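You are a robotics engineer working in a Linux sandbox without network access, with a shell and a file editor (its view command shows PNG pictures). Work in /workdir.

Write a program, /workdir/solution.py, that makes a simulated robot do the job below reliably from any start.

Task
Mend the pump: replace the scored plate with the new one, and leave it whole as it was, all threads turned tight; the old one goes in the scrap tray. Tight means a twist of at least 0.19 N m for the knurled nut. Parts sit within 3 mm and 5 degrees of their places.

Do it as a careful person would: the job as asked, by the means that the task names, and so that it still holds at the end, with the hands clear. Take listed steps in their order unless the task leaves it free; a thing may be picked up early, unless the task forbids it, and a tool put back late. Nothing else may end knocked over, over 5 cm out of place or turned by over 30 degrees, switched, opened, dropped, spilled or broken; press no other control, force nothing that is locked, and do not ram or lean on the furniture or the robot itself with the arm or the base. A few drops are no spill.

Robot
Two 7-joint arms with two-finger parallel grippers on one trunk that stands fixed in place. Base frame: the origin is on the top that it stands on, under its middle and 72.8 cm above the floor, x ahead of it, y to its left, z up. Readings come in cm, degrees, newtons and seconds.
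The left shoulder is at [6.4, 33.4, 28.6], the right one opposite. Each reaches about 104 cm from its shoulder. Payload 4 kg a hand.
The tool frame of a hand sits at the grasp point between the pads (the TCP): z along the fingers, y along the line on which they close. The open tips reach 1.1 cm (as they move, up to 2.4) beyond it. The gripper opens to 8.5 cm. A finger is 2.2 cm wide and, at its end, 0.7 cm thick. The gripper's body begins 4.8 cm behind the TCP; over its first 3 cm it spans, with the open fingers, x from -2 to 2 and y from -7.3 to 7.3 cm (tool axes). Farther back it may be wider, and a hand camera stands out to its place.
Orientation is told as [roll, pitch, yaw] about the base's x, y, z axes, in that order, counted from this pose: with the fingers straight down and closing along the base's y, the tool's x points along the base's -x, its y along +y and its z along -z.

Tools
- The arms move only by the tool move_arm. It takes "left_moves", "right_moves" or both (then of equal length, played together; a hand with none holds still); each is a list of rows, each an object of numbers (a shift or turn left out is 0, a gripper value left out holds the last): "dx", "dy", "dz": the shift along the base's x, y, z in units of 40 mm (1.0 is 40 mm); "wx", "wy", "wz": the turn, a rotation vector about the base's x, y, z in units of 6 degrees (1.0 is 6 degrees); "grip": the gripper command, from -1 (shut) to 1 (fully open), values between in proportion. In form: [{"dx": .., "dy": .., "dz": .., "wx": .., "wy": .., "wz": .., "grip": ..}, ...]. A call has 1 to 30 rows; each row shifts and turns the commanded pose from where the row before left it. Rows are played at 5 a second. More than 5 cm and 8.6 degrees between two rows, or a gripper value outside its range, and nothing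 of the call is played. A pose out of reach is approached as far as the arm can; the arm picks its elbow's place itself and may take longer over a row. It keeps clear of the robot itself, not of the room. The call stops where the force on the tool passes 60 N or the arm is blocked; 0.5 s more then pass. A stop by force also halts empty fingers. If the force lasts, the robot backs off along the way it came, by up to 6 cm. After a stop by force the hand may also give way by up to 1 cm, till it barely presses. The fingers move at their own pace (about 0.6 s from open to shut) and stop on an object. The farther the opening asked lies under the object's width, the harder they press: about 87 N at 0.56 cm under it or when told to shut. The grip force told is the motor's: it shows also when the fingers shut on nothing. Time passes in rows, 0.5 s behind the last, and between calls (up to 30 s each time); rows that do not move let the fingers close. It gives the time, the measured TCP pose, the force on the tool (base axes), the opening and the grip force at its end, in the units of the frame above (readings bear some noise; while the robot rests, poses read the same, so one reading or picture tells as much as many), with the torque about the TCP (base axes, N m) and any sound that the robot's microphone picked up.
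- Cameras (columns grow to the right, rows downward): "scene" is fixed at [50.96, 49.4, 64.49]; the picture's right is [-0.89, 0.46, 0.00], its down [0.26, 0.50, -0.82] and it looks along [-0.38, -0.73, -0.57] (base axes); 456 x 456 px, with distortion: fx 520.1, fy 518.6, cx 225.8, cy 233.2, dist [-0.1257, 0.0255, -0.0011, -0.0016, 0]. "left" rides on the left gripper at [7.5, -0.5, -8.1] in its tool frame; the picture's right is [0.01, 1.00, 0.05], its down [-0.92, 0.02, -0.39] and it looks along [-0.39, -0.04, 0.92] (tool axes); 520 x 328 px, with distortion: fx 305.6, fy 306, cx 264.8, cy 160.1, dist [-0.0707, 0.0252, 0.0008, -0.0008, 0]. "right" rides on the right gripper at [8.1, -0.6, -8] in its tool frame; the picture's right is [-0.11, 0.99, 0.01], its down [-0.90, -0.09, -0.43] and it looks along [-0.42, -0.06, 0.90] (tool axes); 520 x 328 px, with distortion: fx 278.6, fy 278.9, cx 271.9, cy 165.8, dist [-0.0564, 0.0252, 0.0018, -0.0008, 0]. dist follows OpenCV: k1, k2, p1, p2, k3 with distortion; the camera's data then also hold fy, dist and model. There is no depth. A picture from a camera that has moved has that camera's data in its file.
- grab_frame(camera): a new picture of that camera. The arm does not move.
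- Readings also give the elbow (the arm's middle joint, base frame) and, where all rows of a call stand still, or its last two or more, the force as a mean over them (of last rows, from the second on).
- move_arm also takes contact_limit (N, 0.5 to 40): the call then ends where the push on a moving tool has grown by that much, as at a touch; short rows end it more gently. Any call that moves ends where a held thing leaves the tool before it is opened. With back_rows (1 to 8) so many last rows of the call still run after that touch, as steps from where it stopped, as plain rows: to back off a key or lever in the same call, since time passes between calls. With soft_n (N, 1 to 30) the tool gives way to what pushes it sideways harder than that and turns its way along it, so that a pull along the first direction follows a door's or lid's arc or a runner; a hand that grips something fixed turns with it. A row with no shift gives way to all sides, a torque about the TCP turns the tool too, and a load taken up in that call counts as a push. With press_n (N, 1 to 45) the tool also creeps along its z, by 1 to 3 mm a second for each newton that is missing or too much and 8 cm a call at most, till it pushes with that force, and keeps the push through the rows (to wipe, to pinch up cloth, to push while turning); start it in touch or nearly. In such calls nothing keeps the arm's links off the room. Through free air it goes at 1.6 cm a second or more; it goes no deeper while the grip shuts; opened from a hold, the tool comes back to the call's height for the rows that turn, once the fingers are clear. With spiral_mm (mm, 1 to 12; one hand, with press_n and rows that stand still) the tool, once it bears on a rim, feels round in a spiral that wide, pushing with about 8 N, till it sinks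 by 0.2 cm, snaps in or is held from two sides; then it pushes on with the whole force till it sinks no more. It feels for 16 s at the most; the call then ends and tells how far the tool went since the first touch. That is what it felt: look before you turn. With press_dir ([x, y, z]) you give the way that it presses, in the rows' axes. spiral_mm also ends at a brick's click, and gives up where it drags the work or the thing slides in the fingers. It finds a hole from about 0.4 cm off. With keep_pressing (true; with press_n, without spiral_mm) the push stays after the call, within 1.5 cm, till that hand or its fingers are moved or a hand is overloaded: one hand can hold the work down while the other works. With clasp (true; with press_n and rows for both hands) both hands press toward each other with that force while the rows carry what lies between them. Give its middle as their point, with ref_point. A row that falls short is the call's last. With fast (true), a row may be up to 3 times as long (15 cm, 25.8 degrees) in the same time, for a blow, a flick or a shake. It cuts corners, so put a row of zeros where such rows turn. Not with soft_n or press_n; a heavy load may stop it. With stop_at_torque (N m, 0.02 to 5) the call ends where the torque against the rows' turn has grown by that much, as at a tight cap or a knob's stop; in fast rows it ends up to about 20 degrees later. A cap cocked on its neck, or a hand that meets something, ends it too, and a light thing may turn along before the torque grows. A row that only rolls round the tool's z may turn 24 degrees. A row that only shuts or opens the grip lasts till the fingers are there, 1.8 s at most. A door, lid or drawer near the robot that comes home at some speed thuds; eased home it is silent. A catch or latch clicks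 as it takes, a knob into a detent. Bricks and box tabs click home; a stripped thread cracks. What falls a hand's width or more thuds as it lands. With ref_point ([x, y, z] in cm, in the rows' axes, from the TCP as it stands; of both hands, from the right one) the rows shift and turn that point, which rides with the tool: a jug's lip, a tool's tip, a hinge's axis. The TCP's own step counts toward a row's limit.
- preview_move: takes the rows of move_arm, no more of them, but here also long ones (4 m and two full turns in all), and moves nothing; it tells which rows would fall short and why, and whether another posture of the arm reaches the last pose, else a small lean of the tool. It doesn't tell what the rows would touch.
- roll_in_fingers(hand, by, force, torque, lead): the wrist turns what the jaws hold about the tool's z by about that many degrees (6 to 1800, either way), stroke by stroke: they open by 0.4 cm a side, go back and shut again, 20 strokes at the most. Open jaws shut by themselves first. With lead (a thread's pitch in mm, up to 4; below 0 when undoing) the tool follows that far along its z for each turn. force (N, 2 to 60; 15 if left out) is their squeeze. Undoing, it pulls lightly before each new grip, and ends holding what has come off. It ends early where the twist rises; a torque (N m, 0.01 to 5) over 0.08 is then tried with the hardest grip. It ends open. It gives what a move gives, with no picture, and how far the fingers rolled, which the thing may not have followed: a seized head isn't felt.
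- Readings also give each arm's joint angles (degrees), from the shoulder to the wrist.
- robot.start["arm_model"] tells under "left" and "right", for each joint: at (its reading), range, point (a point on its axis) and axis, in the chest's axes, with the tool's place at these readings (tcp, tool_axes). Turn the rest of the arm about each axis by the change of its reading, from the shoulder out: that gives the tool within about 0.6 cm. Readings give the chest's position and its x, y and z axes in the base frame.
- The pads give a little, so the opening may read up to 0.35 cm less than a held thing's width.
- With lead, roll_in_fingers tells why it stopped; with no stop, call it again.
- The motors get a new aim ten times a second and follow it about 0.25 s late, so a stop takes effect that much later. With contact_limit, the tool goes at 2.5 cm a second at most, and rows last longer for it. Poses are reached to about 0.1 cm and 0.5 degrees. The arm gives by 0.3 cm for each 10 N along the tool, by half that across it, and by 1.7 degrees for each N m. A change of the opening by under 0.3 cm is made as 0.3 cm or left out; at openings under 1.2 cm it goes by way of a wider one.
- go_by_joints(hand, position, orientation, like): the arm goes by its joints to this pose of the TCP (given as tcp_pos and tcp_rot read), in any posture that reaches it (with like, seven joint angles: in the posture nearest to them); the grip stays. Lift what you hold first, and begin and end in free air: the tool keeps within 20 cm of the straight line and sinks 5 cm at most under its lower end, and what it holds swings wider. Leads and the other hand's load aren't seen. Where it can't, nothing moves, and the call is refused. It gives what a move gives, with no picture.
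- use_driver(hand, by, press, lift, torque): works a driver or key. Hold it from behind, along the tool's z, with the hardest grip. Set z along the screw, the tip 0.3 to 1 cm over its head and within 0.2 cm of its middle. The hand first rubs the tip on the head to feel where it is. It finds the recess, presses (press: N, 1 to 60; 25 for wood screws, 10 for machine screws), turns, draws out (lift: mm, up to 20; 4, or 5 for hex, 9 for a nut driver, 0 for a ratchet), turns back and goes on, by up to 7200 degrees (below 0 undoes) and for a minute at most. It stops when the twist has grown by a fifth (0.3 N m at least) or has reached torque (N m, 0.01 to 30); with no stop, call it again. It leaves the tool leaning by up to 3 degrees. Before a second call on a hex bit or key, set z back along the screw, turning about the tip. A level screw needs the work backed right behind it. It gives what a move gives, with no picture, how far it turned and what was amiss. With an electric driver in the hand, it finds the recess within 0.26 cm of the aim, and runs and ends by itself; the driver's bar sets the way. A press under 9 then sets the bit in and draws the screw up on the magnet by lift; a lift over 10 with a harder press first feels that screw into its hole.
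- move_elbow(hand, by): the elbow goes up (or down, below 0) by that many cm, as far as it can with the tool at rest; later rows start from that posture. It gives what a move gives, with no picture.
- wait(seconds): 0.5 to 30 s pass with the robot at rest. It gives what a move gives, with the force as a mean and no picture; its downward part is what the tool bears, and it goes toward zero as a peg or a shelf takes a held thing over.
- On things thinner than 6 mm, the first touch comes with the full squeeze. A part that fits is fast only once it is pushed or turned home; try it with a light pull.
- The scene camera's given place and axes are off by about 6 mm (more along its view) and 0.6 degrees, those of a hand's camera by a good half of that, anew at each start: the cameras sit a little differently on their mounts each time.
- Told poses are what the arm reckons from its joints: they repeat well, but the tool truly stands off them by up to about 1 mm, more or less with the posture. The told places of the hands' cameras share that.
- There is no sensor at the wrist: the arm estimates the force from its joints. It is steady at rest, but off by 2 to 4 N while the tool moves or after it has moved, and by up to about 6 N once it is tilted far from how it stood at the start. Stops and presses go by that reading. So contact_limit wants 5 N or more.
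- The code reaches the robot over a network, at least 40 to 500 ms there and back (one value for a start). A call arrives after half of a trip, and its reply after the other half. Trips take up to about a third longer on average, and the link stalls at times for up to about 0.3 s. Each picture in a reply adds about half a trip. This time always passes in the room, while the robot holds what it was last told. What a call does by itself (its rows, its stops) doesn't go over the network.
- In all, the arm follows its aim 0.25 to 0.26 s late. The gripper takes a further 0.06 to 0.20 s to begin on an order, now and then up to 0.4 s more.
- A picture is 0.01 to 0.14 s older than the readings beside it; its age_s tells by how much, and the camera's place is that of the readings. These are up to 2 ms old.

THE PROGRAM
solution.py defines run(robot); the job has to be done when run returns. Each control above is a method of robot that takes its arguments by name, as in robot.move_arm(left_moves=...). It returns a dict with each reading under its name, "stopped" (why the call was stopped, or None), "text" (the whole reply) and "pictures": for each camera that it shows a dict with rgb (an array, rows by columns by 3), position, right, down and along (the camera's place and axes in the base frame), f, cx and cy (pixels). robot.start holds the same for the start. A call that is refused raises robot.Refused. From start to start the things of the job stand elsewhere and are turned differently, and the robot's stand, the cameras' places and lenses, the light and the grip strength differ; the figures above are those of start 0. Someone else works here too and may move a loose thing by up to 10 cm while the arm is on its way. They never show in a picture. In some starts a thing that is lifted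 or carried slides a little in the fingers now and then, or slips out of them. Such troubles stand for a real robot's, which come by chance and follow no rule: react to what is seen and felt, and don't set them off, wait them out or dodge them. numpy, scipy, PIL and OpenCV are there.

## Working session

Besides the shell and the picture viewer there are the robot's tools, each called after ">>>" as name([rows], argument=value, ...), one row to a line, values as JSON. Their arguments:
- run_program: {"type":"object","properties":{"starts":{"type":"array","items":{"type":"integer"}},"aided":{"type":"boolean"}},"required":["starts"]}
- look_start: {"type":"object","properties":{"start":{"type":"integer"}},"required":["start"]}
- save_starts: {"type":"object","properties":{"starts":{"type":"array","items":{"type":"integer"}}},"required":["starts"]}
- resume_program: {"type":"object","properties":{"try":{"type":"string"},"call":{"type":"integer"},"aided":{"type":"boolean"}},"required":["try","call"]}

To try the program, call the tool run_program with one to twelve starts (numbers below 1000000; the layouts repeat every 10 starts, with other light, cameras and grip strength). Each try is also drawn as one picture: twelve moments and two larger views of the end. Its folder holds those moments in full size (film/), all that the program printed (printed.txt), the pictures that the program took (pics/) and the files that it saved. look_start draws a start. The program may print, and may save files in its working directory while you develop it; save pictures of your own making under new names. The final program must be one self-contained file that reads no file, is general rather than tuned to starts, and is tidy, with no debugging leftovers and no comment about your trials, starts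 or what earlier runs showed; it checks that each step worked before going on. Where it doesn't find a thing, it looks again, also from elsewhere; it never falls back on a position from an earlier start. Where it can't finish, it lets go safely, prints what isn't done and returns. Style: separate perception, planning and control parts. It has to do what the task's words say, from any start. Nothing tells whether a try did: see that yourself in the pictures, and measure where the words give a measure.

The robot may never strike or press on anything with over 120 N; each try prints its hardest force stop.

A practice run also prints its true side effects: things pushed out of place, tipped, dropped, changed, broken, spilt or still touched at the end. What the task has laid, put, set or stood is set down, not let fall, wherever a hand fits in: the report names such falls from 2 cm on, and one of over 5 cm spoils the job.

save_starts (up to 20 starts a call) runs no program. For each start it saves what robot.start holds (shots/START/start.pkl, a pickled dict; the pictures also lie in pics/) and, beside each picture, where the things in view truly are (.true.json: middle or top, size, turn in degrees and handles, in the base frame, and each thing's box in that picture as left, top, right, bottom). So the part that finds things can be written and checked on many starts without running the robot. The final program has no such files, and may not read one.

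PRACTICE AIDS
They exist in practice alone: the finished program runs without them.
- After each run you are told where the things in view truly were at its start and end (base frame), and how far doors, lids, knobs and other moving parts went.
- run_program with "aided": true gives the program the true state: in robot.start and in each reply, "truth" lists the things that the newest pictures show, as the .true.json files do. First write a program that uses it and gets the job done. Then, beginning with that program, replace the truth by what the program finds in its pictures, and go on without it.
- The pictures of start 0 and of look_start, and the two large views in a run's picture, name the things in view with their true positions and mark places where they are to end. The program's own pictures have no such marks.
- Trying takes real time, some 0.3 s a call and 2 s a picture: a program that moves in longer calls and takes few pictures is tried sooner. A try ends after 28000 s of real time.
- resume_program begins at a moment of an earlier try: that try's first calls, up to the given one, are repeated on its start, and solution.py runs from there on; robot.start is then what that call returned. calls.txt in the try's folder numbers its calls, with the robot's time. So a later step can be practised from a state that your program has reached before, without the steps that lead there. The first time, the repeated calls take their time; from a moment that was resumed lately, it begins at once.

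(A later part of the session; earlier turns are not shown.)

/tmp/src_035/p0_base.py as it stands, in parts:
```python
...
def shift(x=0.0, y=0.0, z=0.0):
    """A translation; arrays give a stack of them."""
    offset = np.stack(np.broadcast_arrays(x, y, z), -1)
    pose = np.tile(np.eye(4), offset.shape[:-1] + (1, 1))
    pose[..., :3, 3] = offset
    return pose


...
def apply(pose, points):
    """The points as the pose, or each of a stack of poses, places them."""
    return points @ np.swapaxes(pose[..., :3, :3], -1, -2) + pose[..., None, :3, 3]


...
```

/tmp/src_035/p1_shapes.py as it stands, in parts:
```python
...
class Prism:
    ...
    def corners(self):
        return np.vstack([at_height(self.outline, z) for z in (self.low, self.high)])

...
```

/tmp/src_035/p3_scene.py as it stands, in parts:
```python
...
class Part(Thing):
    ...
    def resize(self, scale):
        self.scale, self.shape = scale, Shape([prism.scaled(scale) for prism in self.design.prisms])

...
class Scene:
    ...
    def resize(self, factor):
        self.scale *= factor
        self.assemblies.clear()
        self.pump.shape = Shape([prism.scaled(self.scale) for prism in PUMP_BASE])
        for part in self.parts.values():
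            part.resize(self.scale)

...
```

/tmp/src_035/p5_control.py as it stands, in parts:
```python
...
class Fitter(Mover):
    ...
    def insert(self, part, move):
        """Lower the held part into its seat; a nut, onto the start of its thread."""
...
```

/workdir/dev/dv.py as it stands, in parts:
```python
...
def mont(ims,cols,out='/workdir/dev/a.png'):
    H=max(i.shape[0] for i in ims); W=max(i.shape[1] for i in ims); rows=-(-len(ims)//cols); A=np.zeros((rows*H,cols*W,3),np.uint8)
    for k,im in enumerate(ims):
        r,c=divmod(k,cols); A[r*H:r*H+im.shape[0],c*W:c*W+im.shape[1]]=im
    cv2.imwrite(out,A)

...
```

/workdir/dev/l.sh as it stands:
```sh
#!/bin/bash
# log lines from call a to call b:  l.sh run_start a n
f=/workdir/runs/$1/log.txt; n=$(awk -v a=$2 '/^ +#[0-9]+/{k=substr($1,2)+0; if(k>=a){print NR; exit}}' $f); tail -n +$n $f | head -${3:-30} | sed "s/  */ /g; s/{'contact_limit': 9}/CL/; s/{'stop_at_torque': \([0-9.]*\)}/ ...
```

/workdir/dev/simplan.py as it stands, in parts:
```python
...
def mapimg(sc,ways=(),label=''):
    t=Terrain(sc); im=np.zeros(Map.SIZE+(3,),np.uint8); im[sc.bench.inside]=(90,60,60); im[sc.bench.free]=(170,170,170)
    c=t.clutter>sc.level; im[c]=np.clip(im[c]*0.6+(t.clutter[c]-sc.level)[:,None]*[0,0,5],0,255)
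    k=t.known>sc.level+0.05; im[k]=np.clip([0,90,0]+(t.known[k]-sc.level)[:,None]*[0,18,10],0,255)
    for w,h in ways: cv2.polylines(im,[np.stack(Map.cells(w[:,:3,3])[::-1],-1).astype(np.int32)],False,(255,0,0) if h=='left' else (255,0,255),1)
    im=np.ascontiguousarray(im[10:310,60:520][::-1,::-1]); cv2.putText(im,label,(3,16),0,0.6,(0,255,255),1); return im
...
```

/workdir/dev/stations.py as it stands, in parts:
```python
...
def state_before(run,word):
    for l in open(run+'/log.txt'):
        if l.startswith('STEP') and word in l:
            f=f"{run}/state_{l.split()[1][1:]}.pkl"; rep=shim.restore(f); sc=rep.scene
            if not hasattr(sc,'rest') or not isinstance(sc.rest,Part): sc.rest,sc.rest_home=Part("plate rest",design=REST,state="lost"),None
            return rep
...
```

```bash
cd /workdir && grep "locate seal\|spot seal" runs/035_start425/log.txt | sed -n '6,24p' | cut -c1-170; cat > /tmp/m.py <<'E'
import sys; sys.path.insert(0,'/workdir/dev')
from stations import *
ims=[]
for w in ('take_off cover','fit seal'):
    rep=state_before('runs/035_start425',w); sc=rep.scene
    ways=[(shift(*apply(g.pose,g.shape.solids[0].corners[[0,1,2,3,0]]).T),'left') for g in rep.planner.reserved.values()]
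    ims.append(cv2.resize(simplan.mapimg(sc,ways,label=w)[70:230,80:440],None,fx=3,fy=3,interpolation=0))
mont(ims,1)
E
python /tmp/m.py; grep "plan move" runs/035_start425/log.txt | head -30 | cut -c1-110
```

```text
    815_right.png locate seal plate 1 22 | 0.31 (21.64,-37.19,3.13 h89.3 t41.7) ERR [-26.2  -19.76  75.42] yaw -4.7 truetilt 180 | 0.21 (24.96,-35.67,6.67 h33.2 t44.8) ER
    824_right.png locate seal plate 4 22 | 0.38 (20.33,-38.80,-0.02 h85.7 t0.0)  | 0.20 (22.52,-37.24,5.54 h86.1 t90.0)  43s
    828_right.png locate seal plate 1 1.5 | 0.36 (20.44,-38.77,-0.02 h86.0 t0.0)  | 0.26 (20.77,-37.52,6.30 h-41.8 t75.7)  8s
    838_right.png locate seal plate 4 1.5 | 0.42 (20.41,-38.77,-0.02 h-94.1 t0.0)  24s
    842_right.png locate seal plate 1 1.5 | 0.52 (20.44,-38.93,-0.02 h-94.8 t0.0) ERR [-27.56 -21.53  72.33] yaw -8.8 truetilt 180 | 0.35 (22.13,-36.86,4.60 h92.3 t43.5) 
    851_right.png locate seal plate 4 1.5 | 0.59 (20.37,-38.88,-0.02 h-94.4 t0.0)  22s
    865_left.png spot seal plate True 0.47/0.49/0.43x9 loose (20.41,-38.89,-0.02 h85.8 t0.0)   0.2s
    867_left.png spot seal plate True 0.45/0.45/0.38x6 loose (20.47,-38.91,-0.02 h85.8 t0.1)   0.1s
    876_left.png spot seal plate False 0.26/0.54/0.33x9 loose (20.47,-38.91,-0.02 h85.8 t0.1)   0.2s
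    880_left.png locate seal plate 1 22 | 0.34 (20.93,-43.16,2.07 h90.1 t11.3) ERR [-27.11 -25.73  74.42] yaw -3.9 truetilt 180 | 0.33 (20.22,-38.96,-0.02 h86.4 t0.0) ERR
    891_left.png locate seal plate 4 22 | 0.50 (20.53,-39.01,-0.02 h85.0 t0.0)  37s
    896_left.png locate seal plate 1 1.5 | 0.46 (20.31,-39.06,-0.02 h-93.3 t0.0)  6s
    906_left.png locate seal plate 4 1.5 | 0.49 (20.29,-39.03,-0.02 h86.0 t0.0)  23s
    911_left.png spot seal plate True 0.21/0.42/0.42x9 loose (20.72,-39.03,-0.02 h86.3 t0.0)   0.2s
    914_left.png spot seal plate True 0.45/0.61/0.18x9 loose (20.69,-39.07,-0.02 h86.3 t0.1)   0.2s
    921_left.png spot seal plate True 0.42/0.42/0.39x9 loose (20.57,-39.02,-0.02 h87.1 t0.0)   0.2s
    926_left.png spot seal plate True 0.52/0.55/0.54x6 loose (20.47,-39.01,-0.01 h85.4 t0.1)   0.2s
    936_left.png spot seal plate False 0.30/0.49/0.28x6 loose (20.47,-39.01,-0.01 h85.4 t0.1)   0.1s
    940_left.png locate seal plate 1 22 | 0.47 (20.30,-39.07,-0.02 h85.4 t0.0) ERR [-27.7  -21.67  72.33] yaw -8.6 truetilt 180 | 0.31 (24.22,-40.83,6.81 h176.0 t73.8) ER
    plan move drive gear bench Move(23,left,bench,(22.00,-15.00,-0.32 h-4.6 t0.0)) 0.1s
    plan move idler gear bench Move(24,left,bench,(14.00,3.00,-0.32 h163.4 t0.0)) 0.1s
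    plan move first nut bench Move(23,left,bench,(22.00,-7.00,-0.32 h-154.6 t0.0)) 0.1s
    plan move second nut bench Move(21,left,bench,(20.00,-23.00,-0.32 h-94.6 t0.0)) 0.1s
    plan move coupling bench Move(31,left,bench,(20.00,-1.00,-0.36 h145.4 t0.0)) 0.1s
    plan move scored plate tray Move(13,left,tray,(20.97,-38.96,-0.02 h86.1 t0.0)) 0.1s
    plan move new plate seat Move(49,right,seat,(10.94,-12.36,3.02 h85.4 t0.0)) 0.0s
    plan move gear case bench Move(29,left,bench,(20.00,11.00,-0.32 h115.4 t0.0)) 0.1s
    plan move seal plate bench Move(67,right,bench,(8.00,-59.00,-0.32 h-49.6 t0.0)) 0.2s
    plan move cover bench Move(68,right,bench,(22.00,-61.00,-0.32 h-94.6 t0.0)) 0.1s
    plan move coupling bench Move(31,left,bench,(20.00,-1.00,-0.36 h-154.6 t0.0)) 0.1s
    plan move coupling bench Move(30,left,bench,(20.00,-1.00,-0.36 h-35.5 t0.0)) 0.1s
    plan move coupling bench Move(26,left,bench,(26.00,-21.00,-0.36 h-0.4 t0.0)) 0.1s
    plan move first nut bench Move(23,left,bench,(22.00,-7.00,-0.32 h-34.6 t0.0)) 0.1s
    plan move first nut bench Move(24,left,bench,(22.00,-7.00,-0.32 h85.4 t0.0)) 0.0s
    plan move second nut bench Move(22,left,bench,(20.00,-23.00,-0.32 h25.4 t0.0)) 0.1s
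    plan move second nut bench Move(22,left,bench,(20.00,-23.00,-0.32 h-94.8 t0.0)) 0.1s
    plan move cover bench Move(68,right,bench,(22.00,-61.00,-0.32 h-64.6 t0.0)) 0.1s
    plan move cover bench Move(33,right,bench,(22.00,-61.00,-0.33 h-64.9 t0.0)) 0.1s
    plan move seal plate bench Move(42,right,bench,(8.00,-59.00,-0.33 h-49.8 t0.0)) 0.1s
    plan move seal plate bench Move(31,right,bench,(8.00,-59.00,-0.33 h-49.9 t0.0)) 0.1s
    plan move idler gear bench Move(39,right,bench,(14.00,3.00,-0.33 h-16.9 t0.0)) 0.1s
    plan move idler gear bench Move(24,right,bench,(14.00,3.00,-0.33 h-16.6 t0.0)) 0.0s
    plan move drive gear bench Move(43,right,bench,(22.00,-15.00,-0.33 h145.1 t0.0)) 0.1s
    plan move drive gear bench Move(28,right,bench,(22.00,-15.00,-0.33 h55.5 t0.0)) 0.1s
    plan move gear case bench Move(30,right,bench,(20.00,15.00,-0.33 h100.1 t0.0)) 0.1s
    plan move gear case bench Move(18,right,bench,(20.00,15.00,-0.33 h100.1 t0.0)) 0.1s
    plan move scored plate tray Move(37,left,tray,(20.76,-38.89,-0.03 h85.6 t0.0)) 0.1s
    plan move scored plate tray Move(4,left,tray,(20.76,-38.89,-0.03 h85.6 t0.0)) 0.1s
    plan move new plate seat Move(50,right,seat,(10.92,-12.44,3.03 h85.3 t0.0)) 0.0s
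```

View /workdir/dev/a.png

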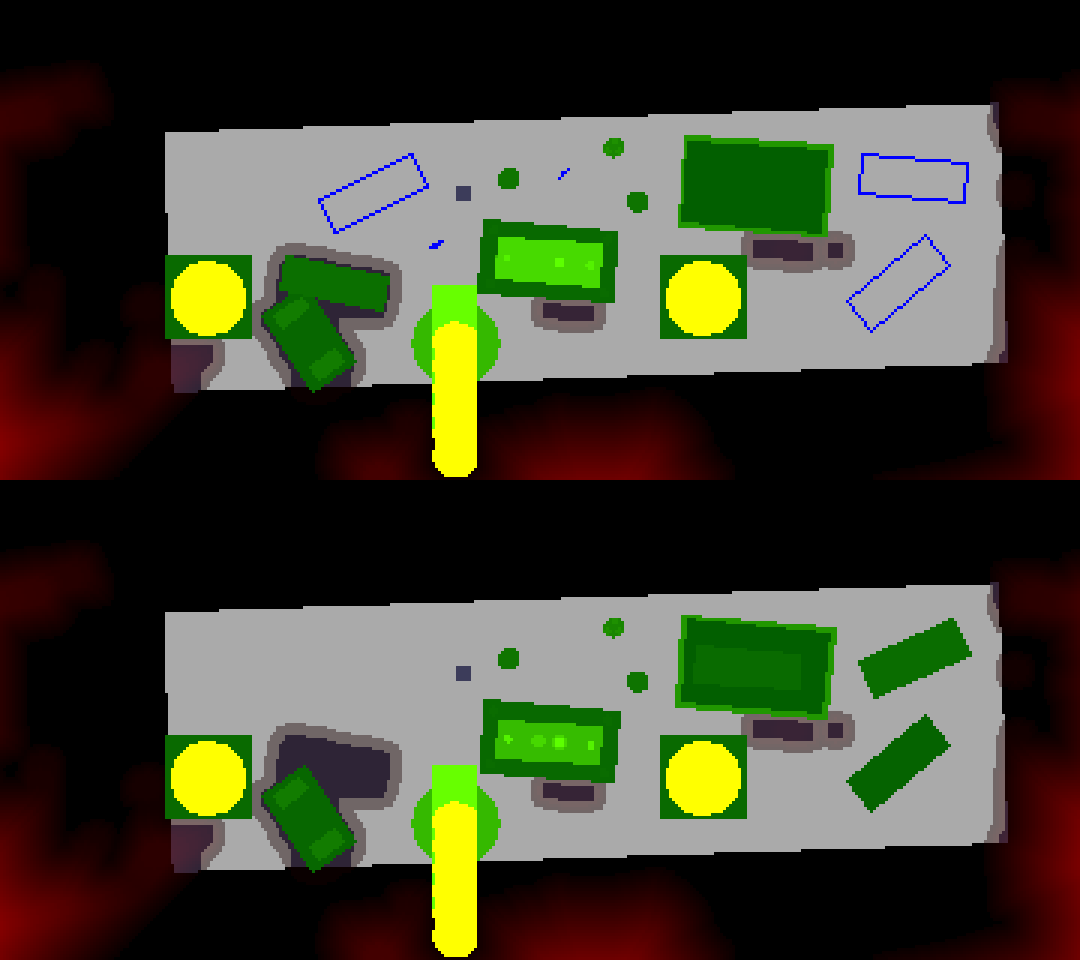

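```bash
cd /workdir && cat dev/tight.py | head -30; python dev/tight.py 035 2>&1 | cut -c1-330; bash dev/l.sh 035_start420 545 60 170 | grep -v "^ #.* 1[67] \[" | cut -c1-150 | head -50
```

```text
import re,glob,sys
for d in sorted(glob.glob(f'/workdir/runs/{sys.argv[1]}_start*')):
    if sys.argv[2:] and d.split('start')[-1] not in sys.argv[2:]: continue
    try: L=open(d+'/log.txt').read().split('\n')
    except: continue
    out=[];on=False;prev=None;hs=[];n=0;top=max([float(m[1]) for l in L if (m:=re.search(r' w \S+ (\S+) q',l))])
    for l in L:
        if l.startswith('  tighten'): on=True; out.append('|')
        if l.startswith('STEP'): on=False
        if m:=re.search(r'spot_pump True.* h(\S+) t',l): hs.append(float(m[1]))
        if m:=re.search(r'F \[.*? (\S+)\] Mz (\S+) w (\S+) (\S+)',l):
            cur=tuple(map(float,m.groups()))
            if prev and prev[3]<3: hs=hs[-1:]
            if on and prev and prev[3]>0.85*top and cur[3]<3: out.append(f"{prev[1]-cur[1]:.2f}(F{prev[0]:.0f},n{len(hs)-1},p{hs[-1]-hs[0]:.0f})")
            prev=cur
    print(d.split('start')[-1],f'grip{top:.0f}',' '.join(out))
333 grip42 | 0.23(F12,n24,p0) 0.40(F5,n3,p-0) 0.71(F10,n1,p-0) | 0.00(F9,n18,p-0) 0.29(F10,n18,p-0) 0.54(F10,n3,p-0)
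413 grip83 | 0.03(F6,n24,p0) 0.43(F5,n18,p-6) | 0.01(F21,n10,p-0) 0.05(F21,n10,p-0) 0.02(F21,n10,p0) 0.42(F17,n5,p-5)
420 grip55 | 0.05(F6,n18,p0) 0.25(F6,n18,p0) 0.42(F6,n1,p-0) | -0.02(F10,n24,p0) 0.42(F6,n15,p-0)
421 grip79 | 0.02(F4,n24,p0) 0.12(F8,n24,p-1) 0.66(F17,n2,p-0) | 0.01(F8,n24,p0) 0.56(F6,n20,p-2)
422 grip92 | 0.00(F6,n19,p0) -0.34(F5,n19,p-2) -0.25(F5,n1,p-5) 0.72(F19,n1,p-1) | 0.10(F16,n24,p0) 0.12(F18,n14,p-7) 0.65(F32,n1,p-3)
424 grip75 | 0.02(F8,n24,p0) -0.12(F6,n11,p-10) 0.20(F23,n1,p-3) 0.46(F31,n1,p-5) | 0.04(F33,n24,p-0) 0.41(F31,n20,p-7) 0.34(F36,n1,p-8)
425 grip85 
426 grip86 | 0.38(F5,n24,p-3) 0.27(F9,n2,p-4) 0.57(F18,n2,p0) | -0.05(F18,n16,p0) 0.05(F20,n16,p0) 0.55(F18,n7,p0)
427 grip60 | -0.01(F7,n18,p0) -0.08(F11,n18,p-0) 0.56(F8,n1,p-0) | 0.05(F6,n24,p-0) 0.14(F9,n2,p0) 0.55(F13,n1,p-0)
428 grip33 | 0.45(F5,n24,p0) | 0.38(F5,n23,p0) 0.34(F4,n2,p0)
429 grip40 | 0.34(F6,n24,p0) 0.22(F3,n5,p0) 0.36(F3,n6,p0) 0.32(F6,n6,p0) | 0.01(F10,n23,p0) 0.15(F5,n23,p0) 0.25(F4,n5,p0) 0.23(F3,n5,p0) 0.07(F4,n5,p0) 0.15(F4,n5,p0) 0.23(F5,n4,p-0) 0.12(F5,n5,p0) | 0.39(F3,n4,p0) 0.20(F3,n5,p0) 0.24(F4,n5,p0) 0.32(F2,n6,p0) 0.27(F3,n5,p0) 0.23(F3,n5,p0) 0.16(F5,n6,p0) 0.16(F2,n6,p0) | 0.35(F
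438 grip53 | 0.03(F8,n24,p0) 0.52(F6,n14,p0) | 0.02(F6,n24,p0) 0.23(F4,n15,p-0) 0.38(F6,n7,p-1) 0.27(F7,n4,p0) 0.35(F8,n4,p0)
 #547 1191.0 r 21 [12.1 6.36 6.54] [-4.4 -19.5 -83.9] F [2 -1 1] Mz -0.15 w 8.51 0.0 q [53 56 -51 92 38 73 -20] 
 #548 1192.5 r 2 [12.11 6.34 6.54] [-4.4 -19.5 -83.9] F [2 -1 1] Mz -0.15 w 7.33 0.1 q [53 56 -51 92 38 73 -20] 
 602 spot new plate True 0.66/0.66/0.66x1 loose (12.11,4.55,0.66 h94.1 t3.6) ERR [0.03 -0.14 -0.02] yaw 0.1 tt 0 0.0s
 #550 1194.4 r 2 [12.14 6.18 6.65] [-4 -19.9 -84.6] F [2 -1 -1] Mz 0.09 w 7.33 0.0 q [53 56 -51 92 38 74 -21] 
 #551 1195.7 r 2 [12.17 6.18 6.53] [-3.6 -20.2 -84.7] F [0 0 2] Mz 0.0 w 7.33 0.1 q [54 56 -51 92 38 74 -21] 
 #552 1198.2 r 8 CL [12.15 6.16 3.1 ] [-3.6 -20.3 -84.7] F [2 1 -0] Mz -0.16 w 7.33 0.0 q [54 60 -49 93 41 71 -23] 
 606 spot new plate True 0.69/0.69/0.69x1 loose (12.13,4.62,0.68 h94.1 t2.3) ERR [0.04 -0.08 0 ] yaw 0.1 tt 0 0.0s
 #554 1200.0 r 2 [12.07 6.21 3.13] [-2.9 -20.2 -85 ] F [1 0 -1] Mz -0.11 w 7.33 0.2 q [55 60 -49 93 41 71 -24] 
 #555 1201.3 r 2 [12.19 6.27 3.1 ] [-2.1 -20.2 -85.2] F [2 2 1] Mz -0.07 w 7.33 0.0 q [55 59 -49 93 41 71 -24] 
 #556 1202.6 r 2 [12.08 6.27 3.09] [-2.9 -20.2 -84.9] F [2 2 -2] Mz -0.05 w 7.33 0.1 q [55 60 -49 93 41 71 -23] 
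 #557 1204.8 r 2 [12.07 6.27 3.08] [-2.9 -20.3 -85 ] F [2 2 -2] Mz -0.06 w 4.88 32.7 q [55 60 -49 93 41 71 -23] 
 612 spot_held new plate True 0.68/0.73/0.24x13 held (12.12,4.64,0.68 h94.2 t1.0) ERR [0.03 -0.06 0 ] yaw 0.2 tt 0 0.1s
 plan move new plate seat Move(16,right,seat,(20.10,-22.83,2.75 h94.0 t0.0)) 0.0s
 put new plate Move(16,right,seat,(20.10,-22.83,2.75 h94.0 t0.0))
 insert new plate Move(16,right,seat,(20.10,-22.83,2.75 h94.0 t0.0))
 #559 1208.3 r move_elbow {'by': 15} [12.05 6.28 3.07] [-2.9 -20.2 -84.9] F [1 1 -3] Mz -0.02 w 4.88 31.8 q [81 48 -2 94 3 58 10] ['right hand out of 
 #561 1213.8 r 21 [20.01 -21.18 12.08] [-1.6 -20.3 -85.3] F [1 1 -5] Mz -0.02 w 4.85 31.4 q [61 16 3 136 14 46 26] 
 616 spot_held new plate True 0.12/0.72/0.39x13 held (20.09,-22.76,9.31 h94.1 t8.1) ERR [-0.01 -0 -0.08] yaw 0.1 tt 8 0.1s
 616 shows_pump True 0.24/0.24/0.24x1 (20.10,-22.83,-0.79 h94.0 t0.0) ERR [-0 0.07 -0.01] yaw 0.0 tt 0 0.0s
 #563 1216.0 r 3 [20.01 -20.91 12.1 ] [-0.6 -27.8 -85.8] F [2 1 -5] Mz -0.04 w 4.85 31.8 q [67 22 5 132 15 52 20] 
 #564 1217.7 r 4 CL [19.95 -20.9 11.03] [-0.8 -28.5 -85.7] F [3 3 -4] Mz -0.19 w 4.85 31.0 q [68 24 5 132 16 50 19] 
 #565 1220.2 r 16 CL [19.89 -20.95 8.58] [-0.7 -28.7 -85.7] F [1 -0 -3] Mz -0.02 w 4.85 31.4 q [68 28 5 133 16 45 17] STOP stopped in row 8 (right han
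 #566 1221.6 r 10 CL [19.9 -20.95 8.58] [-0.8 -28.7 -85.7] F [0 -0 -3] Mz -0.04 w 4.85 31.6 q [68 28 5 133 16 45 17] STOP stopped in row 2 (right hand
 #568 1227.2 r 10 CL [19.89 -20.89 8.56] [-1.2 -28.6 -85.6] F [2 -0 -4] Mz 0.06 w 4.85 31.6 q [67 28 5 133 16 45 18] STOP stopped in row 2 (right hand
 #570 1232.9 r 10 CL [19.88 -20.87 8.56] [-1 -28.6 -85.8] F [2 0 -4] Mz -0.03 w 4.85 31.2 q [67 28 5 133 16 45 17] STOP stopped in row 2 (right hand):
 #572 1238.5 r 10 CL [19.86 -20.77 8.56] [-1.2 -28.5 -85.9] F [2 2 -3] Mz -0.16 w 4.85 32.2 q [66 28 4 133 16 45 17] STOP stopped in row 2 (right hand
 #574 1244.1 r 10 CL [19.84 -20.75 8.56] [-1.2 -28.3 -85.6] F [3 1 -4] Mz -0.36 w 4.85 31.0 q [66 28 4 133 17 45 17] STOP stopped in row 2 (right hand
MISHAP #575 the new plate doesn't go into its seat
Trying anew, as the new plate doesn't go into its seat.
 recover
 #576 1249.8 r 11 CL [19.9 -20.84 8.33] [-0.9 -28.4 -86 ] F [5 -2 -4] Mz -0.18 w 4.85 31.2 q [66 29 4 133 17 44 16] STOP stopped in row 2 (right hand)
 #578 1255.5 r 11 CL [19.9 -20.97 8.38] [-0.9 -28.4 -85.9] F [1 2 -4] Mz -0.1 w 4.85 31.2 q [66 29 4 134 17 44 16] STOP stopped in row 3 (right hand):
 #580 1261.1 r 11 CL [19.87 -20.9 8.46] [-1.2 -28.5 -85.8] F [2 -0 -3] Mz 0.04 w 4.85 31.5 q [66 29 3 133 17 45 16] STOP stopped in row 3 (right hand)
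 #582 1266.8 r 11 CL [19.88 -20.81 8.55] [-1.1 -28.4 -86 ] F [2 -1 -4] Mz -0.08 w 4.85 31.3 q [66 28 3 133 17 45 16] STOP stopped in row 2 (right hand
 #584 1272.4 r 11 CL [19.87 -20.85 8.57] [-0.8 -28.4 -86 ] F [3 1 -6] Mz -0.04 w 4.85 31.0 q [66 28 3 133 17 45 16] STOP stopped in row 2 (right hand)
 #586 1278.0 r 11 CL [19.85 -20.99 8.65] [-0.9 -28.5 -86.2] F [4 -2 -6] Mz -0.21 w 4.85 31.2 q [65 28 2 133 18 45 16] STOP stopped in row 2 (right han
 #588 1283.7 r 11 CL [19.88 -20.98 8.68] [-1.1 -28.7 -85.7] F [4 -2 -7] Mz -0.13 w 4.85 30.7 q [65 28 2 133 18 46 16] STOP stopped in row 2 (right han
 #590 1289.3 r 11 CL [19.88 -20.96 8.76] [-0.9 -28.6 -85.8] F [4 -2 -6] Mz -0.07 w 4.85 31.4 q [65 28 2 133 18 46 15] STOP stopped in row 3 (right han
 #591 1290.7 r 10 CL [19.86 -20.9 8.85] [-0.9 -28.6 -85.8] F [4 -2 -6] Mz -0.04 w 4.85 31.1 q [65 28 2 133 18 46 16] STOP stopped in row 3 (right hand
 #593 1296.4 r 10 CL [19.85 -20.95 8.93] [-0.8 -28.4 -86.4] F [3 -0 -5] Mz -0.04 w 4.85 31.3 q [64 28 2 133 18 46 15] STOP stopped in row 2 (right han
 #595 1302.1 r 10 CL [19.91 -20.91 8.98] [-0.7 -28.4 -86.3] F [3 -2 -3] Mz -0.04 w 4.85 31.6 q [64 28 1 133 18 46 15] STOP stopped in row 3 (right han
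MISHAP #596 the new plate doesn't come free
Trying anew, as the new plate doesn't come free.
 recover
 #597 1307.8 r 10 CL [19.9 -20.76 9.01] [-0.9 -28.3 -86.4] F [3 -1 -4] Mz -0.09 w 4.85 31.2 q [64 28 1 133 18 46 15] STOP stopped in row 3 (right hand
```

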